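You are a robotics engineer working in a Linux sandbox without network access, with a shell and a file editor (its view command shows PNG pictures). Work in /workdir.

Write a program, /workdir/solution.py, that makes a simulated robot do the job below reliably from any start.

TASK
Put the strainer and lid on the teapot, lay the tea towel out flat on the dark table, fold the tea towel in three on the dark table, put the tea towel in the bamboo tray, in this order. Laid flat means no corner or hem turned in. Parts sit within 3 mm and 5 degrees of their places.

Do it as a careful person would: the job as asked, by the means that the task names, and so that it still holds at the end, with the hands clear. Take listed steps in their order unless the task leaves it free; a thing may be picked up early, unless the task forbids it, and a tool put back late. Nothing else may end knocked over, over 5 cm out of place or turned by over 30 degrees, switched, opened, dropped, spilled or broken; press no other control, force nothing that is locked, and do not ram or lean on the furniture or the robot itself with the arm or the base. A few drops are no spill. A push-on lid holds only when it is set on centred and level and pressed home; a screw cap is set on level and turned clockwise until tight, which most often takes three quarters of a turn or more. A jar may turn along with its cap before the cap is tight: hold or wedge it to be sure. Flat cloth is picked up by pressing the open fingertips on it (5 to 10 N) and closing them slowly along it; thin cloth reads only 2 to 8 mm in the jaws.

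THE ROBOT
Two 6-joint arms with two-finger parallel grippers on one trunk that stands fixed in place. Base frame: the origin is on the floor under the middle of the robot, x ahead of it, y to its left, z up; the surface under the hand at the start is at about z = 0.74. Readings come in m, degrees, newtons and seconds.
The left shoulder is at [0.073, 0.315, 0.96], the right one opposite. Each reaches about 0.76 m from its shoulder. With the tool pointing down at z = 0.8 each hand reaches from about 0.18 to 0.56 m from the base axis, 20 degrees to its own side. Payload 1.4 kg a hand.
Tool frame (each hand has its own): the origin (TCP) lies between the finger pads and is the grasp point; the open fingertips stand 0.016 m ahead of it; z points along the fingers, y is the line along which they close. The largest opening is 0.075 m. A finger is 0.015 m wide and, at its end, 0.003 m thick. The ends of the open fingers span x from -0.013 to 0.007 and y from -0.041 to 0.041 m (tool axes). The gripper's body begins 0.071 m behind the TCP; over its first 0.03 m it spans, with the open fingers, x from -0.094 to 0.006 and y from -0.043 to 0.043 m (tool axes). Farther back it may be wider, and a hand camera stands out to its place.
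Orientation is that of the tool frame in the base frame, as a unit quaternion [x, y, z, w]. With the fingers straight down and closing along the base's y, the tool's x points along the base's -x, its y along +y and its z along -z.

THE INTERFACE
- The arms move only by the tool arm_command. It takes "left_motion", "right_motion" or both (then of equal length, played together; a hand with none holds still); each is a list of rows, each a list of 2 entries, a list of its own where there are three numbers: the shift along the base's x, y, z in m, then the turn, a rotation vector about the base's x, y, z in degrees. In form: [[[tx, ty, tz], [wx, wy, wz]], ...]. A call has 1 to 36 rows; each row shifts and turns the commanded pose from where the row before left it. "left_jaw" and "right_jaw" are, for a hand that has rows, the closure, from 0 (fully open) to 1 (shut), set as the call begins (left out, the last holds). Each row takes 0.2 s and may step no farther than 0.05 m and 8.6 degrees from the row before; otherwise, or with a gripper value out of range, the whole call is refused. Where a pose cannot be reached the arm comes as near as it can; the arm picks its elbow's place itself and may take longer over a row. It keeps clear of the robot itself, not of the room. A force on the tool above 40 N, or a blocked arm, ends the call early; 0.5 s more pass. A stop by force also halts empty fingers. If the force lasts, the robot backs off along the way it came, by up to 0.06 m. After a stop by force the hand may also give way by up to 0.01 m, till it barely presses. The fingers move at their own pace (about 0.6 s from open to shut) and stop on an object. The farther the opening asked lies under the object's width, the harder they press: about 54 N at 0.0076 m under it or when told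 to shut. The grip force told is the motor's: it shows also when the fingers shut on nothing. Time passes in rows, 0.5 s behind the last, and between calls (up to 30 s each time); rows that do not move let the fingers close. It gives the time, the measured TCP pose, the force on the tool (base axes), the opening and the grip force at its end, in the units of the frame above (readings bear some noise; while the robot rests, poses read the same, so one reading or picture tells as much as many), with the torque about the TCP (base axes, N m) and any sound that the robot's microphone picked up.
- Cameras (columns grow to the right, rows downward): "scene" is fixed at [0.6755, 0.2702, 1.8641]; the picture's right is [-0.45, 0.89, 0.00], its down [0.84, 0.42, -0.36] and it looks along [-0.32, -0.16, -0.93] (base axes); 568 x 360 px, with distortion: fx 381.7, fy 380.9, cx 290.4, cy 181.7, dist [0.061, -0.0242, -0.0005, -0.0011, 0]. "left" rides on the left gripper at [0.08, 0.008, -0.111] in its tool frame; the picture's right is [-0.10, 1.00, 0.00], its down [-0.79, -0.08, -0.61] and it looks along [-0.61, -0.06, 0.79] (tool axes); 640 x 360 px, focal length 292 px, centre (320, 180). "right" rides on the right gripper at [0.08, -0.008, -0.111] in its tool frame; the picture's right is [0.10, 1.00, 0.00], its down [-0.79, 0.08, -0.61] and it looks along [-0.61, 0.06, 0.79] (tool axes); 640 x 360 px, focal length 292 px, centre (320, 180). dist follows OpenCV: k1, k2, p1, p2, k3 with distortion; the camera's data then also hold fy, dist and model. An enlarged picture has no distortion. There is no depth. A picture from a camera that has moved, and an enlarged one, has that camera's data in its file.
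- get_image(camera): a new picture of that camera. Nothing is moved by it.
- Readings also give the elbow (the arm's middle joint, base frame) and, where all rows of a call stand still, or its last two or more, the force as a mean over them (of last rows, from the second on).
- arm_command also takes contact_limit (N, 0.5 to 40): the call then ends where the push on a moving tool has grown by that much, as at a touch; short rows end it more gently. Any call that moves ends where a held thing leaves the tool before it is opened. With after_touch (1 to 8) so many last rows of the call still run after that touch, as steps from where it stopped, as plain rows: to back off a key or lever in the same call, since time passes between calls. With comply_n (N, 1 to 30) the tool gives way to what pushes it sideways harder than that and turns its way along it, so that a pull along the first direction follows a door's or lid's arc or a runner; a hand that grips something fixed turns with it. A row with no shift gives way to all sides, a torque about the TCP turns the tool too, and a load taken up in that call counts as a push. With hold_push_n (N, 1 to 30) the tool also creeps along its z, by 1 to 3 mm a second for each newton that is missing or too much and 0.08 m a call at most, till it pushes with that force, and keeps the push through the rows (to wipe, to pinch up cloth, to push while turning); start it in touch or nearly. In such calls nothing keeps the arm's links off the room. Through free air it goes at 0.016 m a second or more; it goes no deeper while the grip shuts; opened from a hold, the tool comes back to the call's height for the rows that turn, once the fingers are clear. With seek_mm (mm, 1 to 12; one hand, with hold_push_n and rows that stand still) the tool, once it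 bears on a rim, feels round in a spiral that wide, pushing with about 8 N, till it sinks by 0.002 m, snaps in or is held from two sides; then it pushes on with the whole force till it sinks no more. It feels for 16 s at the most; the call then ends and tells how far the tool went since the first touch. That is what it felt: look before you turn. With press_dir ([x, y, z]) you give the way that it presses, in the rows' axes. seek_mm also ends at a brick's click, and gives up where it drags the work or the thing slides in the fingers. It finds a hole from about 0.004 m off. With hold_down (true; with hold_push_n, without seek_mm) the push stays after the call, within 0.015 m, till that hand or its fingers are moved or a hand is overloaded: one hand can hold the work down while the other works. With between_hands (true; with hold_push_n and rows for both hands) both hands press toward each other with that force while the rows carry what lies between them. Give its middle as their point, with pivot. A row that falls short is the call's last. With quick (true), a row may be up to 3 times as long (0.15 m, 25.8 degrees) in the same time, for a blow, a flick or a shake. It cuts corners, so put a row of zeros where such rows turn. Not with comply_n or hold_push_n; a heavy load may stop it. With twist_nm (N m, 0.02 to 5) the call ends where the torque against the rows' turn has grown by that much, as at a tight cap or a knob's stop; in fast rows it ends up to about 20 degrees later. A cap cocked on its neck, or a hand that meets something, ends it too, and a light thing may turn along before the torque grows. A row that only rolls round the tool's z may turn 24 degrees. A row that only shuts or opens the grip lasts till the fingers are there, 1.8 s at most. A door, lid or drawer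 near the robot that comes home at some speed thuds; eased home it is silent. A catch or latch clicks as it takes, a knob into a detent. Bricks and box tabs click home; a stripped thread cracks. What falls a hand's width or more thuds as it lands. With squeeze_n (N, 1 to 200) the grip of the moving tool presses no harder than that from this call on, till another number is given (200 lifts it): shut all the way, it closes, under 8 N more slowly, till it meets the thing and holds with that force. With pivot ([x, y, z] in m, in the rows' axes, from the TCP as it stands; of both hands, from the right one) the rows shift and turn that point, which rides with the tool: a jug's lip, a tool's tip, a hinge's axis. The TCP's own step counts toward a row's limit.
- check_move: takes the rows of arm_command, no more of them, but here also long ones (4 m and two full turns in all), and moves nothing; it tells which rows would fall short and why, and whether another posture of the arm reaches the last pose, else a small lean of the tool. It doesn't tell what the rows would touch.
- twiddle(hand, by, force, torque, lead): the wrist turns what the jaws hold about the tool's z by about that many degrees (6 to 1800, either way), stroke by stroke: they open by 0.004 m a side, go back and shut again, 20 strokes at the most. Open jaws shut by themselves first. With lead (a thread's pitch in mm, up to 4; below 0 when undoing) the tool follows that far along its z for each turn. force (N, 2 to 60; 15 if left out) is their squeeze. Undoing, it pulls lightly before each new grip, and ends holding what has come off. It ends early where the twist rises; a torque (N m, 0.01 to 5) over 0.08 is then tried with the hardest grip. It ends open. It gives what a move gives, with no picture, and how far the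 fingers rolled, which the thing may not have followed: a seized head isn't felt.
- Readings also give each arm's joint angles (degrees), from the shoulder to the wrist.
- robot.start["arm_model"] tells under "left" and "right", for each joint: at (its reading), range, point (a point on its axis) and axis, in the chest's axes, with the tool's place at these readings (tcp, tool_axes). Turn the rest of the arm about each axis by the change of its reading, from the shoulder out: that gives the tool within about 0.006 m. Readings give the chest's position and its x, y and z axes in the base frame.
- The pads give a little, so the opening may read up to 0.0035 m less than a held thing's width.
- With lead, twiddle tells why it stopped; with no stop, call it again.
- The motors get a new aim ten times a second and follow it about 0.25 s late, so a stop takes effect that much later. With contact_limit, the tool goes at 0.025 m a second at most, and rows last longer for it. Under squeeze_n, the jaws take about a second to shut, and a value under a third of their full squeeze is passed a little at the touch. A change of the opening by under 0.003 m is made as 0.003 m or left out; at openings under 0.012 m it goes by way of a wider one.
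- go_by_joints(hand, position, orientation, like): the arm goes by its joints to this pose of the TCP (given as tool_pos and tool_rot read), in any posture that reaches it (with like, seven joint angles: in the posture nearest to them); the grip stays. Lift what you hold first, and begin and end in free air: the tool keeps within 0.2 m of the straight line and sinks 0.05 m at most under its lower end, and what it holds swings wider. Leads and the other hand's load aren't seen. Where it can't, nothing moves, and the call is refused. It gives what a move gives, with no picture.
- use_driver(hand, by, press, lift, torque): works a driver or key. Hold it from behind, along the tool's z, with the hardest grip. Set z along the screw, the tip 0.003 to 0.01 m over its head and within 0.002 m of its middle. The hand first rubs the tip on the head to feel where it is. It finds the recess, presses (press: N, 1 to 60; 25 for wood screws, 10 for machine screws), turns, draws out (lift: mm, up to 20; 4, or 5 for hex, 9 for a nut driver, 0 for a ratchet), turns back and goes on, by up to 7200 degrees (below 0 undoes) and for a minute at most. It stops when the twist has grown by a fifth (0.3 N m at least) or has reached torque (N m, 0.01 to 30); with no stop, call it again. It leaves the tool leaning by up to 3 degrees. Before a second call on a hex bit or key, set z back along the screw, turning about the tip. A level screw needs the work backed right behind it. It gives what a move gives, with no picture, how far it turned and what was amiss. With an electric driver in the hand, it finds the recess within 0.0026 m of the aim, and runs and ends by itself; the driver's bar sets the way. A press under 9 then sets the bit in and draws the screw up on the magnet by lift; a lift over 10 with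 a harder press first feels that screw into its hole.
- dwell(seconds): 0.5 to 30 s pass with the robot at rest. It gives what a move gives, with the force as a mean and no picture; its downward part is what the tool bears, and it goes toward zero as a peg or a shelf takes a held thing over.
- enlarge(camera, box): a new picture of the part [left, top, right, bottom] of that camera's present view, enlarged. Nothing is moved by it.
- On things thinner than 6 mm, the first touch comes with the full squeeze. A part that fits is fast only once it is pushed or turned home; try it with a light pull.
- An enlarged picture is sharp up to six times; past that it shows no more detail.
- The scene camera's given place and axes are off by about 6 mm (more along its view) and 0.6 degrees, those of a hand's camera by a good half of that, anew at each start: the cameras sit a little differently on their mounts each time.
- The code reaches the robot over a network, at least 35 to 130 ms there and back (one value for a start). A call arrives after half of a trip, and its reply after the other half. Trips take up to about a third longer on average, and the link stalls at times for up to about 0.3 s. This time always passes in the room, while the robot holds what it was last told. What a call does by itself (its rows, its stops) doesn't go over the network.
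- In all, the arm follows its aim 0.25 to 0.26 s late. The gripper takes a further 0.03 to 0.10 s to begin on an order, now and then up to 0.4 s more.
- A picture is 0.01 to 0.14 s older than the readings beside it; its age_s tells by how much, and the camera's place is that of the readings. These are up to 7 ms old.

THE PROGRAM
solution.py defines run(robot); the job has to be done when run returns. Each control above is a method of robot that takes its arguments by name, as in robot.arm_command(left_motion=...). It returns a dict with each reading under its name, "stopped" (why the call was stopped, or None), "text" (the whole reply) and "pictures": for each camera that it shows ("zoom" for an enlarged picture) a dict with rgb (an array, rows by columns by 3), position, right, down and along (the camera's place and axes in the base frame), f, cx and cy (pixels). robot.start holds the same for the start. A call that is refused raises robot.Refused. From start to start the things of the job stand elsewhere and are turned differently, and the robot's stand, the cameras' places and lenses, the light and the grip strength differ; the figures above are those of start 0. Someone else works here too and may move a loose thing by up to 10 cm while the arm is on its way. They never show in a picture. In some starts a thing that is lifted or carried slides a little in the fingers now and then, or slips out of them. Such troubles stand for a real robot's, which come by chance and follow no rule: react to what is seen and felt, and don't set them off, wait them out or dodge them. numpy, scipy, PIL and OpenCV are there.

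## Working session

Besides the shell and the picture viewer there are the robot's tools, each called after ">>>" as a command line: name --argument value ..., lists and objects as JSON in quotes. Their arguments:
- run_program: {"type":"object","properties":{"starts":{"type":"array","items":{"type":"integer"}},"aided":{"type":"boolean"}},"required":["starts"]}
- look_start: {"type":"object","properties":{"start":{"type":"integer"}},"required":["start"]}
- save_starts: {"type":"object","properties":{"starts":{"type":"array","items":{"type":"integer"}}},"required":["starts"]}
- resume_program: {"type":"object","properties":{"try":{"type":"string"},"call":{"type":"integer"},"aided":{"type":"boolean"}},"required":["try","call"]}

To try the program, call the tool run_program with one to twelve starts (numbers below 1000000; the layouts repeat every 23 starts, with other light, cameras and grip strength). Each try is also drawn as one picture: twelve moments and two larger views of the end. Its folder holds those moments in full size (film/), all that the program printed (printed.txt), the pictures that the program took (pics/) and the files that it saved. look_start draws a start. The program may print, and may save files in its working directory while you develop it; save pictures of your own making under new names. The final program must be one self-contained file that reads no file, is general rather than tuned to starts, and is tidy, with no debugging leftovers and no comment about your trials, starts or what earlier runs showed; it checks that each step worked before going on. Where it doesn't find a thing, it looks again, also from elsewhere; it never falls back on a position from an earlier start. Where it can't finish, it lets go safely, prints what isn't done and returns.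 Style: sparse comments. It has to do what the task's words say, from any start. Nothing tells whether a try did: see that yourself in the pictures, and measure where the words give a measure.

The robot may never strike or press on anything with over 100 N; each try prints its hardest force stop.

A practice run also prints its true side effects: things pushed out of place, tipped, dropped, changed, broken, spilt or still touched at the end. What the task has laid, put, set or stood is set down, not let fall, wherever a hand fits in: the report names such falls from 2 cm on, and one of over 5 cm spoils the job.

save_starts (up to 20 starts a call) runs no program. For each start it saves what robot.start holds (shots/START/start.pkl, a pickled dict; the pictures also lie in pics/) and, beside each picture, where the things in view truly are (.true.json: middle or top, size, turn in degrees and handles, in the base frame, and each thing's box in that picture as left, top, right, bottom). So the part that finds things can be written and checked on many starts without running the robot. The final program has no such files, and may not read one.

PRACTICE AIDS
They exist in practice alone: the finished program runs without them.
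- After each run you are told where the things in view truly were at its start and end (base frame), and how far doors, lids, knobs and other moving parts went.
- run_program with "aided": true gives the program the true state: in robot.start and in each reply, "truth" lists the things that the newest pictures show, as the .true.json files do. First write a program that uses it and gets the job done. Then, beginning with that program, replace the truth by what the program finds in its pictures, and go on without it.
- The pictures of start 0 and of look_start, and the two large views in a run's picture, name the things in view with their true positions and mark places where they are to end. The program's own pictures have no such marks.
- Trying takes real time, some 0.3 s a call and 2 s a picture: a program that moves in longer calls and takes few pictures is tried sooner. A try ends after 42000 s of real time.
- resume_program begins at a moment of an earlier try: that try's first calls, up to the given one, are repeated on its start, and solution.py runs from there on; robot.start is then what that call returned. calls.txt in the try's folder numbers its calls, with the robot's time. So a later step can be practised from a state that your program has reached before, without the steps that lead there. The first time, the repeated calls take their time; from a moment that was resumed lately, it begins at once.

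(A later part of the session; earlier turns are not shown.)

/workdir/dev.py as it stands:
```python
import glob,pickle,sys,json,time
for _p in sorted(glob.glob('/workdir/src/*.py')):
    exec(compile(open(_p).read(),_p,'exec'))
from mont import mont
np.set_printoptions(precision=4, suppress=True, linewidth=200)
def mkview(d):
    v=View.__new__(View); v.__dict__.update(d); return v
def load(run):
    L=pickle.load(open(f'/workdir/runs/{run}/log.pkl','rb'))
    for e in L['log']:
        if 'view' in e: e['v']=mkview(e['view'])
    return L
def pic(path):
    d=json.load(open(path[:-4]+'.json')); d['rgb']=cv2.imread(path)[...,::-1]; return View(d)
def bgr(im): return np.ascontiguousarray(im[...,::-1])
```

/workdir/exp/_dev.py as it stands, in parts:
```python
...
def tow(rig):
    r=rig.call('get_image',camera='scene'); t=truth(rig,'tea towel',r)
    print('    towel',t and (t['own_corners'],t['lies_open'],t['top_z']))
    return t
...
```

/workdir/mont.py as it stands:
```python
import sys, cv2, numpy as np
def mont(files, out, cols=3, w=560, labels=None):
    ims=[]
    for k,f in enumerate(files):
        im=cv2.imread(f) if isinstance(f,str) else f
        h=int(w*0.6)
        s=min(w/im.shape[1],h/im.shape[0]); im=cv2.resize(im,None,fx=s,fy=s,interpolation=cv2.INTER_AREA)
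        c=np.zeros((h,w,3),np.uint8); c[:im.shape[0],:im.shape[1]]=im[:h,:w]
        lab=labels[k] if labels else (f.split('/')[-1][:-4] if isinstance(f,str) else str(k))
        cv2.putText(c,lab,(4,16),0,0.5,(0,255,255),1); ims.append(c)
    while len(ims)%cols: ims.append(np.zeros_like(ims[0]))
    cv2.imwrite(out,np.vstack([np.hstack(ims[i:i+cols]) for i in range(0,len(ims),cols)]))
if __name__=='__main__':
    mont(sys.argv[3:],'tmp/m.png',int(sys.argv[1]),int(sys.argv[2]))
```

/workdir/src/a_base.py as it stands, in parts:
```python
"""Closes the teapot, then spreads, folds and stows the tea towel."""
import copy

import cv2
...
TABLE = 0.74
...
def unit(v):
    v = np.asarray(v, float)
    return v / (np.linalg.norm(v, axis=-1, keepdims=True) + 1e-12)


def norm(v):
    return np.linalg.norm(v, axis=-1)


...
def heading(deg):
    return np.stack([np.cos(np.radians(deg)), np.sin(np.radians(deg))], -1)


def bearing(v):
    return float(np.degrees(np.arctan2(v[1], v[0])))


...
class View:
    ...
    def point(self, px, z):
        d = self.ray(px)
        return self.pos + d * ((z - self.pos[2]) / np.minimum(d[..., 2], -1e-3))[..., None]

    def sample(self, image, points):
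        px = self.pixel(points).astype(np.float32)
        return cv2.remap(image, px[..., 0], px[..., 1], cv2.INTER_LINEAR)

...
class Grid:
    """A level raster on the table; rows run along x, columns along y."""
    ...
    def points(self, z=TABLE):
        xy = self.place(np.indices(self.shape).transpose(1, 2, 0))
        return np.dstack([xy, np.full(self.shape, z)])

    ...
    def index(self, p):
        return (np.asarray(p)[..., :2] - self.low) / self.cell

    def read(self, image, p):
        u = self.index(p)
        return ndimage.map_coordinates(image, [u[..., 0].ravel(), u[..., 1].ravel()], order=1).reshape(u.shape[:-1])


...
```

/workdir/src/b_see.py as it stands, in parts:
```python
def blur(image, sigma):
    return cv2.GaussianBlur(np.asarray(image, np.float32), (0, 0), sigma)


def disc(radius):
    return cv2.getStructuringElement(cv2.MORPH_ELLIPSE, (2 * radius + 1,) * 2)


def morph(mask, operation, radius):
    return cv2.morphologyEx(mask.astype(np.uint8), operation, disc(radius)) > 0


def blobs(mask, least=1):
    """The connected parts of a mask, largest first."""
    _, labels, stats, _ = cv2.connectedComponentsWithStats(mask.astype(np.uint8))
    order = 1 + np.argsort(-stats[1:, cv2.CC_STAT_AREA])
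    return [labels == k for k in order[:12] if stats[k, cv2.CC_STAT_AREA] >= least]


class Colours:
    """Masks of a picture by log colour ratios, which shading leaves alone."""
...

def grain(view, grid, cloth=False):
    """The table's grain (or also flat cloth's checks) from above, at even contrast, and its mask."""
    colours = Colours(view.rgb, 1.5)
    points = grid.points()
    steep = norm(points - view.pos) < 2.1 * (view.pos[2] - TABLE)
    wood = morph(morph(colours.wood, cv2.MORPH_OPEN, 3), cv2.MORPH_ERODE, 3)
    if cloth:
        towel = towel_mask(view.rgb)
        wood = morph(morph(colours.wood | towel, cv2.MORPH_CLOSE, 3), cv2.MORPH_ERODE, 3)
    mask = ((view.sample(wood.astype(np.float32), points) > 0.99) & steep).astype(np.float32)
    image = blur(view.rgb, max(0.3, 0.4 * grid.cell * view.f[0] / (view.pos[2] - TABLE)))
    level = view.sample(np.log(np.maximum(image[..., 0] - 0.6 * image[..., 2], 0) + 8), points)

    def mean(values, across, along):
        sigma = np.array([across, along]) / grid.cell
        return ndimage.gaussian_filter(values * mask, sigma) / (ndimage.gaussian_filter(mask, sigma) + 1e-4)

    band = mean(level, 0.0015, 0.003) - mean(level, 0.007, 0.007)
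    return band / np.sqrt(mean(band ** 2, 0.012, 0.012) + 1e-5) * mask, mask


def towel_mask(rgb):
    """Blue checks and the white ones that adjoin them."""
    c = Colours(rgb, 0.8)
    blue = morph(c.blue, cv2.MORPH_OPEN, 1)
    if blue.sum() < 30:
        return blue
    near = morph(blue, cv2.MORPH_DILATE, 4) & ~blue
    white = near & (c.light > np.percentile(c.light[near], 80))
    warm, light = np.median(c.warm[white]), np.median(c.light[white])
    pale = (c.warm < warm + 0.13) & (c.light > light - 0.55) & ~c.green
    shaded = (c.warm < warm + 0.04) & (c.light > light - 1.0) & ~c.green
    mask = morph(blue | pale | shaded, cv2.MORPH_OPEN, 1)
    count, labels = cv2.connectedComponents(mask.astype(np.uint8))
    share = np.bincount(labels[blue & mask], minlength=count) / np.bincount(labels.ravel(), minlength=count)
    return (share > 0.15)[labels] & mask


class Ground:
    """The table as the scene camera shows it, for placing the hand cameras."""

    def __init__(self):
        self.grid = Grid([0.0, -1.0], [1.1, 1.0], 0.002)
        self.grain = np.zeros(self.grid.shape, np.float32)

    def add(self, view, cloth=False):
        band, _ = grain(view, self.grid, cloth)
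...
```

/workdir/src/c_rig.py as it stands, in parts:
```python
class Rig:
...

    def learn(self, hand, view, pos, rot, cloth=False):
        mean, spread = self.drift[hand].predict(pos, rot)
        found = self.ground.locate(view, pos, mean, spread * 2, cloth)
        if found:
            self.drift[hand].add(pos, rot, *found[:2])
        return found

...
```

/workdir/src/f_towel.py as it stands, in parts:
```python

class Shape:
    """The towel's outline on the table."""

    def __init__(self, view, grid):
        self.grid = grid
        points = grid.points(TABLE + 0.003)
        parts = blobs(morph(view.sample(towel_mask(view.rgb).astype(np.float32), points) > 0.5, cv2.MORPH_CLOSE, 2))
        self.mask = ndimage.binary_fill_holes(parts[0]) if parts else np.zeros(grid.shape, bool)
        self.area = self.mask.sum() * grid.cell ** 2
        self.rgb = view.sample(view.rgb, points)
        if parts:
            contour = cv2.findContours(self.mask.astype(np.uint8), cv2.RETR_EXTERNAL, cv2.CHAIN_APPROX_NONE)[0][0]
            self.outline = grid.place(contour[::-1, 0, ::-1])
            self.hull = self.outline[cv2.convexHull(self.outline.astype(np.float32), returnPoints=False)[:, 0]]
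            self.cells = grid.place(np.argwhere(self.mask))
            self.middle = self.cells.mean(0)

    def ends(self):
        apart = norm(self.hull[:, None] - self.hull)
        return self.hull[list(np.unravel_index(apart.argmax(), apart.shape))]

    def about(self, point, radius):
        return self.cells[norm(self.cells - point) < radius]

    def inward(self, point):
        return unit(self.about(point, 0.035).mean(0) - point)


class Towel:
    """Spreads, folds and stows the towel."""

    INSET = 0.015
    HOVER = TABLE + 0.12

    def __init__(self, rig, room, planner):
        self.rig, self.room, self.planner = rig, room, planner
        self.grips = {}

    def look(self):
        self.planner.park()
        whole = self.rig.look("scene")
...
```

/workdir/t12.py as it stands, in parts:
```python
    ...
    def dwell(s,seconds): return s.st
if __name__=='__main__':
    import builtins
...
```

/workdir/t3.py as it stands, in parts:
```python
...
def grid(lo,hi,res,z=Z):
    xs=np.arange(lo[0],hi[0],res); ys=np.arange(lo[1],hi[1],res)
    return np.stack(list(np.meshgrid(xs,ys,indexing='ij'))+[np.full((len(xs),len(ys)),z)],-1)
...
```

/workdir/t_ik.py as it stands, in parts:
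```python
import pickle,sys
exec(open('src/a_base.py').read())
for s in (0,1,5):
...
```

>>> run_program --starts '[0,2,5,6,9,10,13,14,16,19]' --aided true

```text
start 0: the program crashed; ended at 50 s after 36 calls; force stops 0; side effects: none; picture: runs/009_start0/film.png
truly, at the start (base frame, m): teapot middle [0.397, 0.52, 0.778], turned 62.0 degrees; tea strainer middle [0.283, 0.29, 0.77], turned -4.0 degrees; teapot lid middle [0.353, 0.19, 0.757], turned -62.0 degrees; tea towel middle [0.385, -0.03, 0.76], its own corners [[0.403, 0.072, 0.741], [0.347, 0.009, 0.741], [0.399, -0.177, 0.741], [0.389, -0.053, 0.796]], 18% lying open; dark table top [0.485, 0.05, 0.74], turned -90.0 degrees; towel tray top [0.41, -0.31, 0.746], turned -90.0 degrees; bamboo tray middle [0.41, -0.31, 0.751], turned -90.0 degrees
truly, at the end (base frame, m): teapot middle [0.397, 0.52, 0.778], turned 62.0 degrees; tea strainer middle [0.283, 0.29, 0.77], turned -4.0 degrees; teapot lid middle [0.353, 0.19, 0.757], turned -62.0 degrees; tea towel middle [0.216, -0.236, 0.737], its own corners [[0.165, -0.026, 0.725], [0.239, -0.183, 0.741], [0.231, -0.441, 0.741], [0.155, -0.366, 0.605]], 37% lying open; dark table top [0.485, 0.05, 0.74], turned -90.0 degrees; towel tray top [0.41, -0.31, 0.746], turned -90.0 degrees; bamboo tray middle [0.41, -0.31, 0.751], turned -90.0 degrees
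Traceback (most recent call last):
  File "solution.py", line 911, in run
    s,t=see(T,'afterA'); checkpoint(rig,'A',room=room)
        ~~~^^^^^^^^^^^^
  File "solution.py", line 879, in see
    keep(rig,tag,T.view,truth=t); print(tag,'area',round(s.area,4),'len',norm(np.diff(s.ends(),axis=0)).round(3),'call',rig.calls); tow(rig,r)
                                                         ^^^^^^
AttributeError: 'NoneType' object has no attribute 'area'

start 2: the program ran to its end; ended at 86 s after 58 calls; force stops 0; side effects: none; picture: runs/009_start2/film.png
truly, at the start (base frame, m): teapot middle [0.479, 0.326, 0.778], turned -41.0 degrees; tea strainer middle [0.296, 0.349, 0.77], turned 75.0 degrees; teapot lid middle [0.348, 0.034, 0.757], turned -171.0 degrees; tea towel middle [0.514, -0.111, 0.76], its own corners [[0.525, 0.004, 0.741], [0.471, -0.075, 0.741], [0.538, -0.246, 0.743], [0.532, -0.143, 0.782]], 21% lying open; dark table top [0.535, -0.05, 0.74], turned -90.0 degrees; towel tray top [0.46, -0.41, 0.746], turned -90.0 degrees; bamboo tray middle [0.46, -0.41, 0.751], turned -90.0 degrees
truly, at the end (base frame, m): teapot middle [0.479, 0.326, 0.778], turned -41.0 degrees; tea strainer middle [0.296, 0.349, 0.77], turned 75.0 degrees; teapot lid middle [0.348, 0.034, 0.757], turned -171.0 degrees; tea towel middle [0.443, -0.02, 0.75], its own corners [[0.433, 0.165, 0.741], [0.44, 0.117, 0.741], [0.534, -0.222, 0.741], [0.537, -0.159, 0.741]], 39% lying open; dark table top [0.535, -0.05, 0.74], turned -90.0 degrees; towel tray top [0.46, -0.41, 0.746], turned -90.0 degrees; bamboo tray middle [0.46, -0.41, 0.751], turned -90.0 degrees

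start 5: the program ran to its end; ended at 84 s after 59 calls; force stops 0; side effects: none; picture: runs/009_start5/film.png
truly, at the start (base frame, m): teapot middle [0.444, 0.345, 0.778], turned -73.0 degrees; tea strainer middle [0.366, 0.5, 0.77], turned -106.0 degrees; teapot lid middle [0.297, 0.207, 0.757], turned 71.0 degrees; tea towel middle [0.473, -0.055, 0.762], its own corners [[0.435, 0.053, 0.741], [0.428, -0.029, 0.741], [0.561, -0.152, 0.741], [0.434, -0.084, 0.772]], 19% lying open; dark table top [0.485, 0.0, 0.74], turned -90.0 degrees; towel tray top [0.41, -0.36, 0.746], turned -90.0 degrees; bamboo tray middle [0.41, -0.36, 0.751], turned -90.0 degrees
truly, at the end (base frame, m): teapot middle [0.444, 0.345, 0.778], turned -73.0 degrees; tea strainer middle [0.366, 0.5, 0.77], turned -106.0 degrees; teapot lid middle [0.297, 0.207, 0.757], turned 71.0 degrees; tea towel middle [0.293, -0.065, 0.747], its own corners [[0.221, 0.134, 0.741], [0.385, 0.078, 0.745], [0.332, -0.295, 0.756], [0.457, -0.12, 0.742]], 52% lying open; dark table top [0.485, 0.0, 0.74], turned -90.0 degrees; towel tray top [0.41, -0.36, 0.746], turned -90.0 degrees; bamboo tray middle [0.41, -0.36, 0.751], turned -90.0 degrees

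start 6: the program ran to its end; ended at 82 s after 59 calls; force stops 0; side effects: none; picture: runs/009_start6/film.png
truly, at the start (base frame, m): teapot middle [0.551, 0.25, 0.778], turned -115.0 degrees; tea strainer middle [0.41, 0.204, 0.77], turned -121.0 degrees; teapot lid middle [0.278, 0.028, 0.757], turned -2.0 degrees; tea towel middle [0.39, -0.185, 0.761], its own corners [[0.338, -0.085, 0.741], [0.353, -0.181, 0.741], [0.499, -0.245, 0.741], [0.372, -0.233, 0.783]], 18% lying open; dark table top [0.485, -0.1, 0.74], turned -90.0 degrees; towel tray top [0.41, -0.46, 0.746], turned -90.0 degrees; bamboo tray middle [0.41, -0.46, 0.751], turned -90.0 degrees
truly, at the end (base frame, m): teapot middle [0.551, 0.25, 0.778], turned -115.0 degrees; tea strainer middle [0.41, 0.204, 0.77], turned -121.0 degrees; teapot lid middle [0.275, 0.033, 0.757], turned -2.0 degrees; tea towel middle [0.298, -0.254, 0.748], its own corners [[0.224, -0.022, 0.744], [0.359, -0.111, 0.741], [0.335, -0.493, 0.748], [0.477, -0.341, 0.763]], 55% lying open; dark table top [0.485, -0.1, 0.74], turned -90.0 degrees; towel tray top [0.411, -0.46, 0.746], turned -90.0 degrees; bamboo tray middle [0.411, -0.46, 0.751], turned -90.0 degrees

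start 9: the program crashed; ended at 46 s after 36 calls; force stops 0; side effects: none; picture: runs/009_start9/film.png
truly, at the start (base frame, m): teapot middle [0.554, 0.346, 0.778], turned -81.0 degrees; tea strainer middle [0.321, 0.429, 0.77], turned -38.0 degrees; teapot lid middle [0.366, 0.245, 0.757], turned -143.0 degrees; tea towel middle [0.456, -0.075, 0.761], its own corners [[0.382, 0.016, 0.741], [0.395, -0.081, 0.741], [0.566, -0.156, 0.744], [0.476, -0.155, 0.765]], 19% lying open; dark table top [0.535, 0.0, 0.74], turned -90.0 degrees; towel tray top [0.46, -0.36, 0.746], turned -90.0 degrees; bamboo tray middle [0.46, -0.36, 0.751], turned -90.0 degrees
truly, at the end (base frame, m): teapot middle [0.554, 0.346, 0.778], turned -81.0 degrees; tea strainer middle [0.321, 0.429, 0.77], turned -38.0 degrees; teapot lid middle [0.366, 0.245, 0.757], turned -143.0 degrees; tea towel middle [0.301, -0.18, 0.75], its own corners [[0.342, 0.068, 0.754], [0.302, -0.147, 0.741], [0.333, -0.411, 0.748], [0.274, -0.244, 0.761]], 40% lying open; dark table top [0.535, 0.0, 0.74], turned -90.0 degrees; towel tray top [0.46, -0.36, 0.746], turned -90.0 degrees; bamboo tray middle [0.46, -0.36, 0.751], turned -90.0 degrees
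Traceback (most recent call last):
  File "solution.py", line 911, in run
    s,t=see(T,'afterA'); checkpoint(rig,'A',room=room)
        ~~~^^^^^^^^^^^^
  File "solution.py", line 879, in see
    keep(rig,tag,T.view,truth=t); print(tag,'area',round(s.area,4),'len',norm(np.diff(s.ends(),axis=0)).round(3),'call',rig.calls); tow(rig,r)
                                                         ^^^^^^
AttributeError: 'NoneType' object has no attribute 'area'

start 10: the program ran to its end; ended at 81 s after 59 calls; force stops 0; side effects: none; picture: runs/009_start10/film.png
truly, at the start (base frame, m): teapot middle [0.448, 0.303, 0.778], turned 40.0 degrees; tea strainer middle [0.249, 0.283, 0.77], turned -81.0 degrees; teapot lid middle [0.475, 0.137, 0.757], turned -64.0 degrees; tea towel middle [0.411, -0.105, 0.76], its own corners [[0.378, 0.016, 0.741], [0.353, -0.075, 0.741], [0.481, -0.228, 0.741], [0.377, -0.157, 0.77]], 19% lying open; dark table top [0.485, -0.1, 0.74], turned -90.0 degrees; towel tray top [0.41, -0.46, 0.746], turned -90.0 degrees; bamboo tray middle [0.41, -0.46, 0.751], turned -90.0 degrees
truly, at the end (base frame, m): teapot middle [0.448, 0.303, 0.778], turned 40.0 degrees; tea strainer middle [0.249, 0.283, 0.77], turned -81.0 degrees; teapot lid middle [0.475, 0.137, 0.757], turned -64.0 degrees; tea towel middle [0.335, -0.209, 0.747], its own corners [[0.204, 0.021, 0.741], [0.429, -0.122, 0.743], [0.374, -0.436, 0.751], [0.408, -0.277, 0.741]], 53% lying open; dark table top [0.485, -0.1, 0.74], turned -90.0 degrees; towel tray top [0.41, -0.46, 0.746], turned -90.0 degrees; bamboo tray middle [0.41, -0.46, 0.751], turned -90.0 degrees

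start 13: the program crashed; ended at 45 s after 37 calls; force stops 0; side effects: tea towel on the floor; picture: runs/009_start13/film.png
truly, at the start (base frame, m): teapot middle [0.596, 0.303, 0.778], turned 60.0 degrees; tea strainer middle [0.336, 0.488, 0.77], turned -88.0 degrees; teapot lid middle [0.402, 0.309, 0.757], turned -52.0 degrees; tea towel middle [0.55, -0.004, 0.762], its own corners [[0.488, 0.102, 0.741], [0.487, 0.009, 0.741], [0.645, -0.101, 0.741], [0.515, -0.05, 0.754]], 19% lying open; dark table top [0.535, 0.05, 0.74], turned -90.0 degrees; towel tray top [0.46, -0.31, 0.746], turned -90.0 degrees; bamboo tray middle [0.46, -0.31, 0.751], turned -90.0 degrees
truly, at the end (base frame, m): teapot middle [0.596, 0.303, 0.778], turned 60.0 degrees; tea strainer middle [0.336, 0.488, 0.77], turned -88.0 degrees; teapot lid middle [0.402, 0.309, 0.757], turned -52.0 degrees; tea towel middle [0.179, -0.302, 0.021], its own corners [[0.13, -0.325, 0.001], [0.273, -0.349, 0.01], [0.183, -0.396, 0.001], [0.071, -0.249, 0.001]], 18% lying open; dark table top [0.535, 0.05, 0.74], turned -90.0 degrees; towel tray top [0.46, -0.31, 0.746], turned -90.0 degrees; bamboo tray middle [0.46, -0.31, 0.751], turned -90.0 degrees
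Traceback (most recent call last):
  File "solution.py", line 911, in run
    s,t=see(T,'afterA'); checkpoint(rig,'A',room=room)
        ~~~^^^^^^^^^^^^
  File "solution.py", line 879, in see
    keep(rig,tag,T.view,truth=t); print(tag,'area',round(s.area,4),'len',norm(np.diff(s.ends(),axis=0)).round(3),'call',rig.calls); tow(rig,r)
                                                                                      ~~~~~~^^
  File "solution.py", line 711, in ends
    apart = norm(self.hull[:, None] - self.hull)
                 ^^^^^^^^^
AttributeError: 'Shape' object has no attribute 'hull'

start 14: the program crashed; ended at 56 s after 36 calls; force stops 0; side effects: none; picture: runs/009_start14/film.png
truly, at the start (base frame, m): teapot middle [0.555, 0.221, 0.778], turned -72.0 degrees; tea strainer middle [0.245, 0.259, 0.77], turned -109.0 degrees; teapot lid middle [0.337, 0.241, 0.757], turned -179.0 degrees; tea towel middle [0.46, -0.1, 0.762], its own corners [[0.409, 0.012, 0.741], [0.386, -0.07, 0.741], [0.541, -0.212, 0.741], [0.446, -0.167, 0.754]], 19% lying open; dark table top [0.535, -0.05, 0.74], turned -90.0 degrees; towel tray top [0.46, -0.41, 0.746], turned -90.0 degrees; bamboo tray middle [0.46, -0.41, 0.751], turned -90.0 degrees
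truly, at the end (base frame, m): teapot middle [0.555, 0.221, 0.778], turned -72.0 degrees; tea strainer middle [0.245, 0.259, 0.77], turned -109.0 degrees; teapot lid middle [0.337, 0.241, 0.757], turned -179.0 degrees; tea towel middle [0.324, -0.183, 0.754], its own corners [[0.38, 0.037, 0.75], [0.279, -0.038, 0.741], [0.302, -0.359, 0.747], [0.251, -0.327, 0.766]], 30% lying open; dark table top [0.535, -0.05, 0.74], turned -90.0 degrees; towel tray top [0.46, -0.41, 0.746], turned -90.0 degrees; bamboo tray middle [0.46, -0.41, 0.751], turned -90.0 degrees
Traceback (most recent call last):
  File "solution.py", line 911, in run
    s,t=see(T,'afterA'); checkpoint(rig,'A',room=room)
        ~~~^^^^^^^^^^^^
  File "solution.py", line 879, in see
    keep(rig,tag,T.view,truth=t); print(tag,'area',round(s.area,4),'len',norm(np.diff(s.ends(),axis=0)).round(3),'call',rig.calls); tow(rig,r)
                                                         ^^^^^^
AttributeError: 'NoneType' object has no attribute 'area'

start 16: the program crashed; ended at 52 s after 36 calls; force stops 0; side effects: none; picture: runs/009_start16/film.png
truly, at the start (base frame, m): teapot middle [0.521, 0.321, 0.778], turned -149.0 degrees; tea strainer middle [0.285, 0.182, 0.77], turned -2.0 degrees; teapot lid middle [0.343, 0.086, 0.757], turned -29.0 degrees; tea towel middle [0.404, -0.073, 0.762], its own corners [[0.353, 0.042, 0.741], [0.337, -0.05, 0.741], [0.463, -0.18, 0.741], [0.375, -0.102, 0.78]], 19% lying open; dark table top [0.485, -0.05, 0.74], turned -90.0 degrees; towel tray top [0.41, -0.41, 0.746], turned -90.0 degrees; bamboo tray middle [0.41, -0.41, 0.751], turned -90.0 degrees
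truly, at the end (base frame, m): teapot middle [0.521, 0.321, 0.778], turned -149.0 degrees; tea strainer middle [0.285, 0.182, 0.77], turned -2.0 degrees; teapot lid middle [0.343, 0.086, 0.757], turned -29.0 degrees; tea towel middle [0.271, -0.266, 0.755], its own corners [[0.255, -0.101, 0.741], [0.314, -0.142, 0.741], [0.31, -0.483, 0.747], [0.266, -0.282, 0.753]], 37% lying open; dark table top [0.485, -0.05, 0.74], turned -90.0 degrees; towel tray top [0.41, -0.41, 0.746], turned -90.0 degrees; bamboo tray middle [0.41, -0.41, 0.751], turned -90.0 degrees
Traceback (most recent call last):
  File "solution.py", line 911, in run
    s,t=see(T,'afterA'); checkpoint(rig,'A',room=room)
        ~~~^^^^^^^^^^^^
  File "solution.py", line 879, in see
    keep(rig,tag,T.view,truth=t); print(tag,'area',round(s.area,4),'len',norm(np.diff(s.ends(),axis=0)).round(3),'call',rig.calls); tow(rig,r)
                                                         ^^^^^^
AttributeError: 'NoneType' object has no attribute 'area'

start 19: the program crashed; ended at 54 s after 36 calls; force stops 0; side effects: tea towel on the floor; picture: runs/009_start19/film.png
truly, at the start (base frame, m): teapot middle [0.418, 0.429, 0.778], turned 109.0 degrees; tea strainer middle [0.273, 0.386, 0.77], turned -90.0 degrees; teapot lid middle [0.207, 0.267, 0.757], turned -14.0 degrees; tea towel middle [0.484, 0.036, 0.76], its own corners [[0.416, 0.13, 0.741], [0.422, 0.039, 0.741], [0.595, -0.034, 0.741], [0.469, -0.028, 0.758]], 18% lying open; dark table top [0.485, 0.0, 0.74], turned -90.0 degrees; towel tray top [0.41, -0.36, 0.746], turned -90.0 degrees; bamboo tray middle [0.41, -0.36, 0.751], turned -90.0 degrees
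truly, at the end (base frame, m): teapot middle [0.418, 0.429, 0.778], turned 109.0 degrees; tea strainer middle [0.273, 0.386, 0.77], turned -90.0 degrees; teapot lid middle [0.207, 0.267, 0.757], turned -14.0 degrees; tea towel middle [0.164, -0.483, 0.019], its own corners [[0.127, -0.548, 0.011], [0.273, -0.561, 0.001], [0.182, -0.371, 0.001], [0.183, -0.578, 0.006]], 21% lying open; dark table top [0.485, 0.0, 0.74], turned -90.0 degrees; towel tray top [0.41, -0.36, 0.746], turned -90.0 degrees; bamboo tray middle [0.41, -0.36, 0.751], turned -90.0 degrees
Traceback (most recent call last):
  File "solution.py", line 911, in run
    s,t=see(T,'afterA'); checkpoint(rig,'A',room=room)
        ~~~^^^^^^^^^^^^
  File "solution.py", line 879, in see
    keep(rig,tag,T.view,truth=t); print(tag,'area',round(s.area,4),'len',norm(np.diff(s.ends(),axis=0)).round(3),'call',rig.calls); tow(rig,r)
                                                         ^^^^^^
AttributeError: 'NoneType' object has no attribute 'area'
```

```bash
cd /workdir && for s in 5 10; do cut -c1-230 runs/009_start$s/log.txt; done; python3 - <<'E'
from dev import *
ims=[];lab=[]
for s in (2,5,6,10):
    L=load(f'009_start{s}')
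    for e in L['log']:
        if e['tag'] in('hangA','afterA','hangB','afterB'): ims.append(bgr(e['v'].rgb)); lab.append(f"{s} {e['tag']}")
mont(ims,'tmp/m.png',4,440,lab)
E
```

```text
room 0.2 (array([ 0.4301, -0.383 ]), array([ 1.    , -0.0067]), array([0.19  , 0.1201])) [0.4605 0.3204]
heap area 0.0231 len [0.28] call 21
    towel [[0.435, 0.053, 0.741], [0.428, -0.029, 0.741], [0.561, -0.152, 0.741], [0.434, -0.084, 0.772]] open 0.19 top 0.791 sides [0.082 0.181 0.147 0.14 ] diag [0.241 0.063]
A left [0.4157 0.014 ] True
[A] t=37.4 real=243  | l: [0.419 0.015 0.755] F=[-2.  1.  7.] w=6.6 gf=9.0 | r: [ 0.199 -0.534  0.984] F=[-0.  1. -1.] w=75.0 gf=0.1
plot [0.59 0.2 ] [-0.7071 -0.7071] 0.30321820207066735
[hangA] t=43.4 real=321  | l: [ 0.261 -0.114  1.251] F=[-1.  2. -3.] w=4.2 gf=53.4 | r: [ 0.199 -0.534  0.984] F=[-0.  1. -0.] w=75.0 gf=0.1
    towel [[0.247, -0.133, 1.243], [0.209, -0.117, 1.234], [0.171, -0.121, 0.924], [0.253, -0.185, 1.009]] open 0.09 top 1.298 sides [0.042 0.312 0.134 0.24 ] diag [0.328 0.239]
[laid] t=48.0 real=367  | l: [0.586 0.2   0.764] F=[-9.  1.  2.] w=4.2 gf=54.0 | r: [ 0.2   -0.534  0.984] F=[-0.  1. -0.] w=75.0 gf=0.1
afterA area 0.0382 len [0.41] call 37
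    towel [[0.588, 0.185, 0.741], [0.511, 0.165, 0.741], [0.248, -0.003, 0.741], [0.398, -0.028, 0.741]] open 0.32 top 0.791 sides [0.08  0.312 0.152 0.285] diag [0.389 0.224]
checkpoint A call 37
B {'left': array([0.5975, 0.1954]), 'right': array([ 0.2773, -0.0101])} True
[B] t=66.6 real=450  | l: [0.607 0.186 0.755] F=[-1.  0.  4.] w=4.2 gf=54.3 | r: [ 0.278 -0.007  0.753] F=[-1. -2.  8.] w=3.3 gf=54.5
plot [ 0.29 -0.1 ] [0.9659 0.2588] 0.204787236711908
[upB] t=70.3 real=498  | l: [0.489 0.143 1.061] F=[-1.  0. -4.] w=4.2 gf=54.1 | r: [ 0.584 -0.214  1.061] F=[-10.  -2.  -6.] w=3.3 gf=53.8
    towel [[0.475, 0.16, 1.044], [0.48, 0.115, 0.879], [0.574, -0.191, 1.048], [0.555, -0.088, 0.866]] open 0.2 top 1.08 sides [0.171 0.362 0.21  0.316] diag [0.365 0.217]
span 0.44453575428225006
[hangB] t=73.7 real=543  | l: [0.479 0.179 1.067] F=[-2. -1. -4.] w=4.2 gf=53.6 | r: [ 0.596 -0.248  1.06 ] F=[13.  4.  6.] w=3.3 gf=54.4
    towel [[0.465, 0.194, 1.05], [0.475, 0.11, 0.892], [0.585, -0.222, 1.045], [0.559, -0.067, 0.902]] open 0.16 top 1.086 sides [0.179 0.382 0.212 0.314] diag [0.433 0.196]
[laid] t=77.0 real=578  | l: [0.249 0.106 0.763] F=[-1.  1.  3.] w=4.2 gf=53.5 | r: [ 0.357 -0.312  0.769] F=[-6. -0.  2.] w=3.3 gf=54.2
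afterB area 0.0641 len [0.467] call 59
    towel [[0.221, 0.134, 0.741], [0.385, 0.078, 0.745], [0.332, -0.295, 0.756], [0.457, -0.12, 0.742]] open 0.52 top 0.782 sides [0.173 0.377 0.216 0.347] diag [0.443 0.211]
checkpoint B call 59
room 0.18 (array([ 0.4049, -0.4615]), array([ 0.9999, -0.0142]), array([0.1861, 0.1182])) [0.4526 0.298 ]
heap area 0.0225 len [0.276] call 21
    towel [[0.378, 0.016, 0.741], [0.353, -0.075, 0.741], [0.481, -0.228, 0.741], [0.377, -0.157, 0.77]] open 0.19 top 0.802 sides [0.094 0.199 0.129 0.175] diag [0.265 0.09 ]
A right [ 0.4547 -0.2342] True
[A] t=36.1 real=218  | l: [0.197 0.535 0.986] F=[-1. -2. -1.] w=75.0 gf=0.1 | r: [ 0.456 -0.234  0.753] F=[-1.  0.  7.] w=2.9 gf=14.2
plot [ 0.39 -0.3 ] [-0.2588  0.9659] 0.04814855793866875
[hangA] t=42.3 real=286  | l: [0.197 0.536 0.986] F=[-0. -1. -1.] w=75.0 gf=0.1 | r: [0.27  0.138 1.251] F=[-1. -2. -3.] w=2.9 gf=14.4
    towel [[0.272, 0.155, 0.842], [0.238, 0.124, 0.927], [0.269, 0.155, 1.244], [0.279, 0.123, 1.085]] open 0.09 top 1.283 sides [0.097 0.32  0.162 0.245] diag [0.402 0.163]
[laid] t=46.6 real=332  | l: [0.197 0.536 0.986] F=[-1. -2. -0.] w=75.0 gf=0.1 | r: [ 0.393 -0.299  0.763] F=[0. 2. 2.] w=2.9 gf=14.3
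afterA area 0.0465 len [0.45] call 37
    towel [[0.268, 0.123, 0.741], [0.294, -0.004, 0.741], [0.407, -0.295, 0.741], [0.295, -0.147, 0.741]] open 0.39 top 0.778 sides [0.13  0.312 0.186 0.271] diag [0.441 0.143]
checkpoint A call 37
B {'left': array([0.2832, 0.111 ]), 'right': array([ 0.3897, -0.2972])} True
[B] t=64.3 real=405  | l: [0.291 0.115 0.753] F=[-1.  1. 11.] w=2.5 gf=56.5 | r: [ 0.392 -0.296  0.753] F=[-2. -1.  9.] w=2.1 gf=57.0
plot [ 0.29 -0.2 ] [0.9659 0.2588] 0.20234558632988803
[upB] t=67.9 real=442  | l: [0.484 0.064 1.061] F=[-4.  2. -3.] w=2.3 gf=56.6 | r: [ 0.584 -0.322  1.062] F=[-13.  -1.  -7.] w=2.1 gf=57.0
    towel [[0.488, 0.079, 1.045], [0.469, -0.045, 0.824], [0.594, -0.313, 1.051], [0.534, -0.245, 0.852]] open 0.26 top 1.073 sides [0.254 0.373 0.219 0.38 ] diag [0.406 0.212]
span 0.49867277435500157
[hangB] t=71.0 real=477  | l: [0.473 0.116 1.064] F=[ 2. -2. -0.] w=2.3 gf=57.2 | r: [ 0.598 -0.372  1.062] F=[ 1. -0.  1.] w=2.1 gf=57.0
    towel [[0.476, 0.13, 1.047], [0.523, -0.044, 0.856], [0.608, -0.359, 1.05], [0.553, -0.22, 0.884]] open 0.12 top 1.074 sides [0.263 0.38  0.223 0.394] diag [0.507 0.181]
[laid] t=74.0 real=509  | l: [0.231 0.037 0.768] F=[-1.  1.  2.] w=2.3 gf=56.7 | r: [ 0.363 -0.434  0.764] F=[-8.  5.  2.] w=2.1 gf=57.6
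afterB area 0.0644 len [0.489] call 59
    towel [[0.204, 0.021, 0.741], [0.429, -0.122, 0.743], [0.374, -0.436, 0.751], [0.408, -0.277, 0.741]] open 0.53 top 0.776 sides [0.267 0.319 0.163 0.361] diag [0.488 0.156]
checkpoint B call 59
```

View /workdir/tmp/m.png

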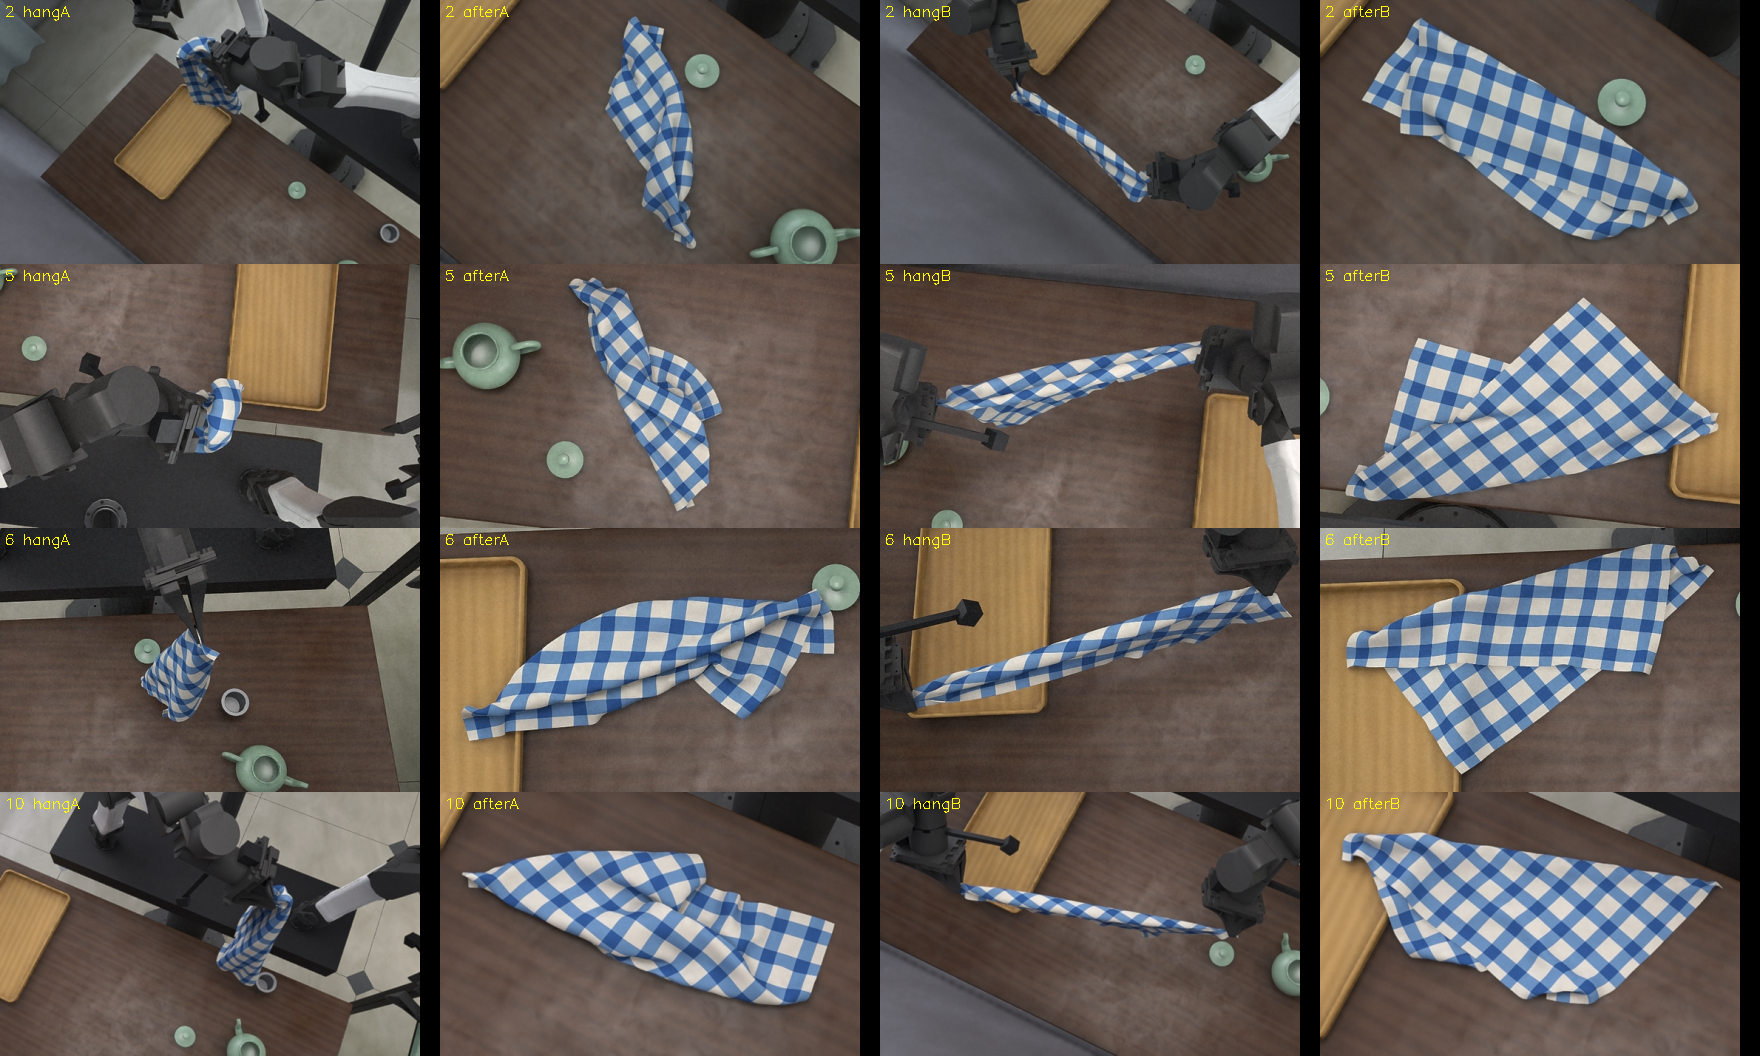

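```bash
cd /workdir
python3 - <<'E'
from dev import *
L=load('009_start5'); e=[e for e in L['log'] if e['tag']=='afterB'][0]
G=Grid([0.15,-0.38],[0.55,0.16],0.0005)
im=e['v'].sample(e['v'].rgb,G.points(0.742))
im=bgr(im).copy()
for k in range(0,im.shape[1],100): cv2.line(im,(k,0),(k,10),(0,255,255))
cv2.imwrite('tmp/m.png',im)
E
```

```text
(no output)
```

View /workdir/tmp/m.png

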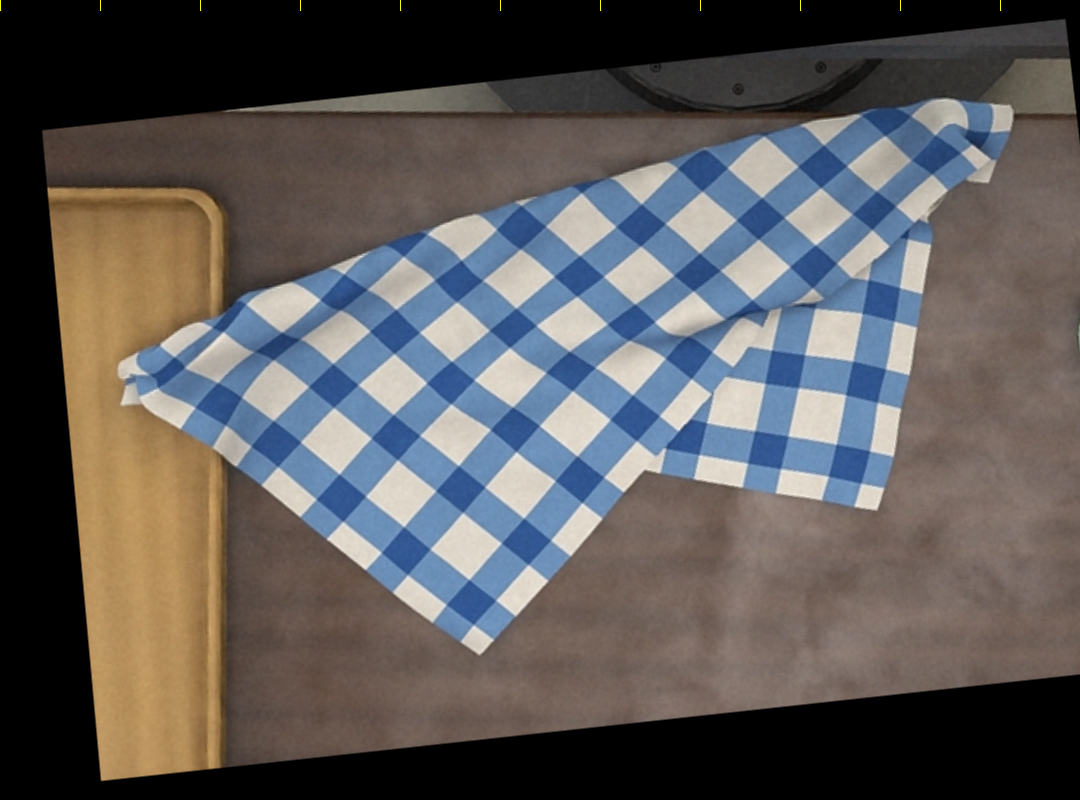

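```bash
cd /workdir
python3 - <<'E'
p='src/f_towel.py'; s=open(p).read()
old=s[s.index('class Shape:'):s.index('class Towel:')]
new='''class Shape:
    """The towel as seen from above: its outline, and the corners that stick out."""

    SIZE = 0.38, 0.30
    PERIOD, STRIPE = 0.0424, 0.0175

    def __init__(self, view, grid):
        self.grid = grid
        points = grid.points(TABLE + 0.003)
        colours = Colours(view.rgb, 0.6)
        blue = view.sample(morph(colours.blue, cv2.MORPH_OPEN, 1).astype(np.float32), points) > 0.5
        near = cv2.distanceTransform((~blue).astype(np.uint8), cv2.DIST_L2, 5) * grid.cell < 0.017
        pale = view.sample(white_or_blue(colours).astype(np.float32), points) > 0.5
        parts = blobs(morph(morph(near & pale, cv2.MORPH_OPEN, 1), cv2.MORPH_CLOSE, 2))
        self.mask = ndimage.binary_fill_holes(parts[0]) if parts else np.zeros(grid.shape, bool)
        self.area = self.mask.sum() * grid.cell ** 2
        if not parts:
            return
        warm = view.sample(colours.warm, points)
        white, dark = np.percentile(warm[self.mask], [88, 6])
        self.dye = np.clip((white - warm) / (white - dark), 0, 1).astype(np.float32)
        contour = cv2.findContours(self.mask.astype(np.uint8), cv2.RETR_EXTERNAL, cv2.CHAIN_APPROX_NONE)[0][0]
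        self.outline = grid.place(contour[:, 0, ::-1])
        self.hull = self.outline[cv2.convexHull(self.outline.astype(np.float32), returnPoints=False)[:, 0]]
        self.cells = grid.place(np.argwhere(self.mask))
        self.middle = self.cells.mean(0)

    def about(self, point, radius):
        return self.cells[norm(self.cells - point) < radius]

    def weave(self, t):
        return np.clip(0.5 + (self.STRIPE / 2 - abs(t % self.PERIOD - self.PERIOD / 2)) / 0.004, 0, 1) / 2

    def likeness(self, tip, inward):
        """How well a free corner of the woven pattern fits near a tip (0 to 1), with its place and bisector."""
        ab = Grid([-0.007, -0.007], [0.035, 0.035], 0.003).points()[..., :2].reshape(-1, 2) + 0.0005
        inside = ab.min(1) > 0
        dye = self.weave(ab).sum(1)
        cover = blur(self.mask, 1.0)

        def misfit(v):
            hems = heading(v[..., 2:4]) * v[..., 4:6, None]
            p = v[..., None, :2] / 1000 + ab @ hems
            wrong = np.where(inside, abs(self.grid.read(self.dye, p) - dye), 0)
            seen = self.grid.read(cover, p)
            wrong = np.where(inside, wrong * seen + 0.6 * (1 - seen), 0.4 * seen)
            return wrong.mean(-1) + ((v[..., 3] - v[..., 2] - 90) / 130) ** 2 + 0.4 * ((v[..., 4:6] - 1) ** 2).sum(-1)

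        best = np.r_[tip * 1000, bearing(inward) - 45, bearing(inward) + 45, 1, 1]
        spread = np.array([4, 4, 18, 18, 0.08, 0.08])
        draw = np.random.default_rng(0)
        for _ in range(7):
            trials = best + draw.normal(size=(150, 6)) * spread
            elite = trials[np.argsort(misfit(trials))[:12]]
            best, spread = elite.mean(0), 0.5 * elite.std(0) + 0.45 * spread
        return float(np.clip((0.21 - misfit(best)) / 0.11, 0, 1)), best[:2] / 1000, heading(best[2:4].mean())

    def corners(self):
        """Points that stick out, each with the way into the cloth and the chance that it is a true corner."""
        kernel = disc(int(0.02 / self.grid.cell)).astype(np.float32)
        share = self.grid.read(cv2.filter2D(self.mask.astype(np.float32), -1, kernel / kernel.sum()), self.outline)
        found = []
        for k in np.argsort(share):
            tip = self.outline[k]
            if share[k] > 0.41 or any(norm(tip - c.tip) < 0.028 for c in found):
                continue
            if share[k] > share[norm(self.outline - tip) < 0.012].min():
                continue
            inward = unit(self.about(tip, 0.03).mean(0) - tip)
            like, place, bisector = self.likeness(tip, inward)
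            white = 1 - np.clip(2 * self.grid.read(self.dye, self.about(tip, 0.009)).mean(), 0, 1)
            narrow = np.clip((0.34 - share[k]) / 0.14, 0, 1)
            trust = max(like, 0.1 + 0.15 * narrow + 0.4 * white * narrow)
            found.append(Corner(place, bisector, trust, True) if like > 0.6 else Corner(tip, inward, trust, False))
        return found


'''
s=s.replace(old,'Corner = collections.namedtuple("Corner", "tip inward trust flat")\n\n\n'+new)
open(p,'w').write(s)
p='src/a_base.py'; s=open(p).read()
s=s.replace('import copy\n','import collections\nimport copy\n'); open(p,'w').write(s)
p='src/b_see.py'; s=open(p).read()
old=s[s.index('def towel_mask'):s.index('class Ground')]
new='''def white_or_blue(c):
    """Blue checks, and whatever has the colour of the white ones between them."""
    blue = morph(c.blue, cv2.MORPH_OPEN, 1)
    near = morph(blue, cv2.MORPH_DILATE, 4) & ~blue
    if blue.sum() < 30:
        return blue
    white = near & (c.light > np.percentile(c.light[near], 80))
    warm, light = np.median(c.warm[white]), np.median(c.light[white])
    pale = (c.warm < warm + 0.13) & (c.light > light - 0.55)
    shaded = (c.warm < warm + 0.04) & (c.light > light - 1.0)
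    return blue | (pale | shaded) & ~c.green


'''
s=s.replace(old,new)
s=s.replace('''    if cloth:
        towel = towel_mask(view.rgb)
        wood = morph(morph(colours.wood | towel, cv2.MORPH_CLOSE, 3), cv2.MORPH_ERODE, 3)
''','')
s=s.replace('''def grain(view, grid, cloth=False):
    """The table's grain (or also flat cloth's checks) from above''','''def grain(view, grid):
    """The table's grain from above''')
s=s.replace(', cloth=False','').replace(', cloth)',')')
open(p,'w').write(s)
p='src/c_rig.py'; s=open(p).read()
s=s.replace(', cloth=False','').replace(', cloth)',')'); open(p,'w').write(s)
E
cat > t13.py <<'E'
from dev import *
def draw(v,t=None,size=0.56):
    c=Colours(v.rgb); px=np.argwhere(morph(c.blue,cv2.MORPH_OPEN,1))[:,::-1]
    P=v.point(px.astype(float),TABLE); mid=(np.percentile(P,1,0)+np.percentile(P,99,0))[:2]/2
    G=Grid(mid-size/2,mid+size/2,0.001); t0=time.time(); s=Shape(v,G); cs=s.corners(); dt=time.time()-t0
    im=bgr(v.sample(v.rgb,G.points(0.743))).copy()
    ix=lambda p:tuple(int(round(a)) for a in G.index(p)[::-1])
    for p in s.outline: im[ix(p)[::-1]]=(0,255,0)
    for c in cs:
        cv2.line(im,ix(c.tip),ix(c.tip+c.inward*0.02),(0,0,255) if c.flat else (0,200,255),2)
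        q=ix(c.tip-c.inward*0.022); cv2.putText(im,f'{c.trust*100:.0f}',(q[0]-10,q[1]+5),0,0.55,(255,255,255),2)
    if t:
        for k,p in enumerate(t['own_corners']): cv2.circle(im,ix(np.array(p)),5,(255,0,255),2)
    return im[::-1,::-1][::-1,::-1],s,cs
def sheet(ims,labs,cols,w,out='tmp/m.png'):
    ims=[cv2.resize(i,(w,w),interpolation=cv2.INTER_AREA) for i in ims]
    for i,l in zip(ims,labs): cv2.putText(i,l,(3,14),0,0.45,(0,255,255),1)
    while len(ims)%cols: ims.append(0*ims[0])
    cv2.imwrite(out,np.vstack([np.hstack(ims[i:i+cols]) for i in range(0,len(ims),cols)]))
if __name__=='__main__':
    ims=[];labs=[]
    for s in (2,5,6,10):
        for e in load(f'009_start{s}')['log']:
            if e['tag'] in('afterA','afterB'): ims.append(draw(e['v'],e['truth'])[0]); labs.append(f"{s} {e['tag']}")
    for s in (0,2,5,6,9,10,13,14):
        e=load(f'009_start{s}')['log'][0]; ims.append(draw(e['v'],e['truth'],0.34)[0]); labs.append(f"{s} {e['tag']}")
    sheet(ims,labs,4,400)
E
time python3 t13.py
```

```text
real	0m3.694s
user	0m3.722s
sys	0m0.190s
```

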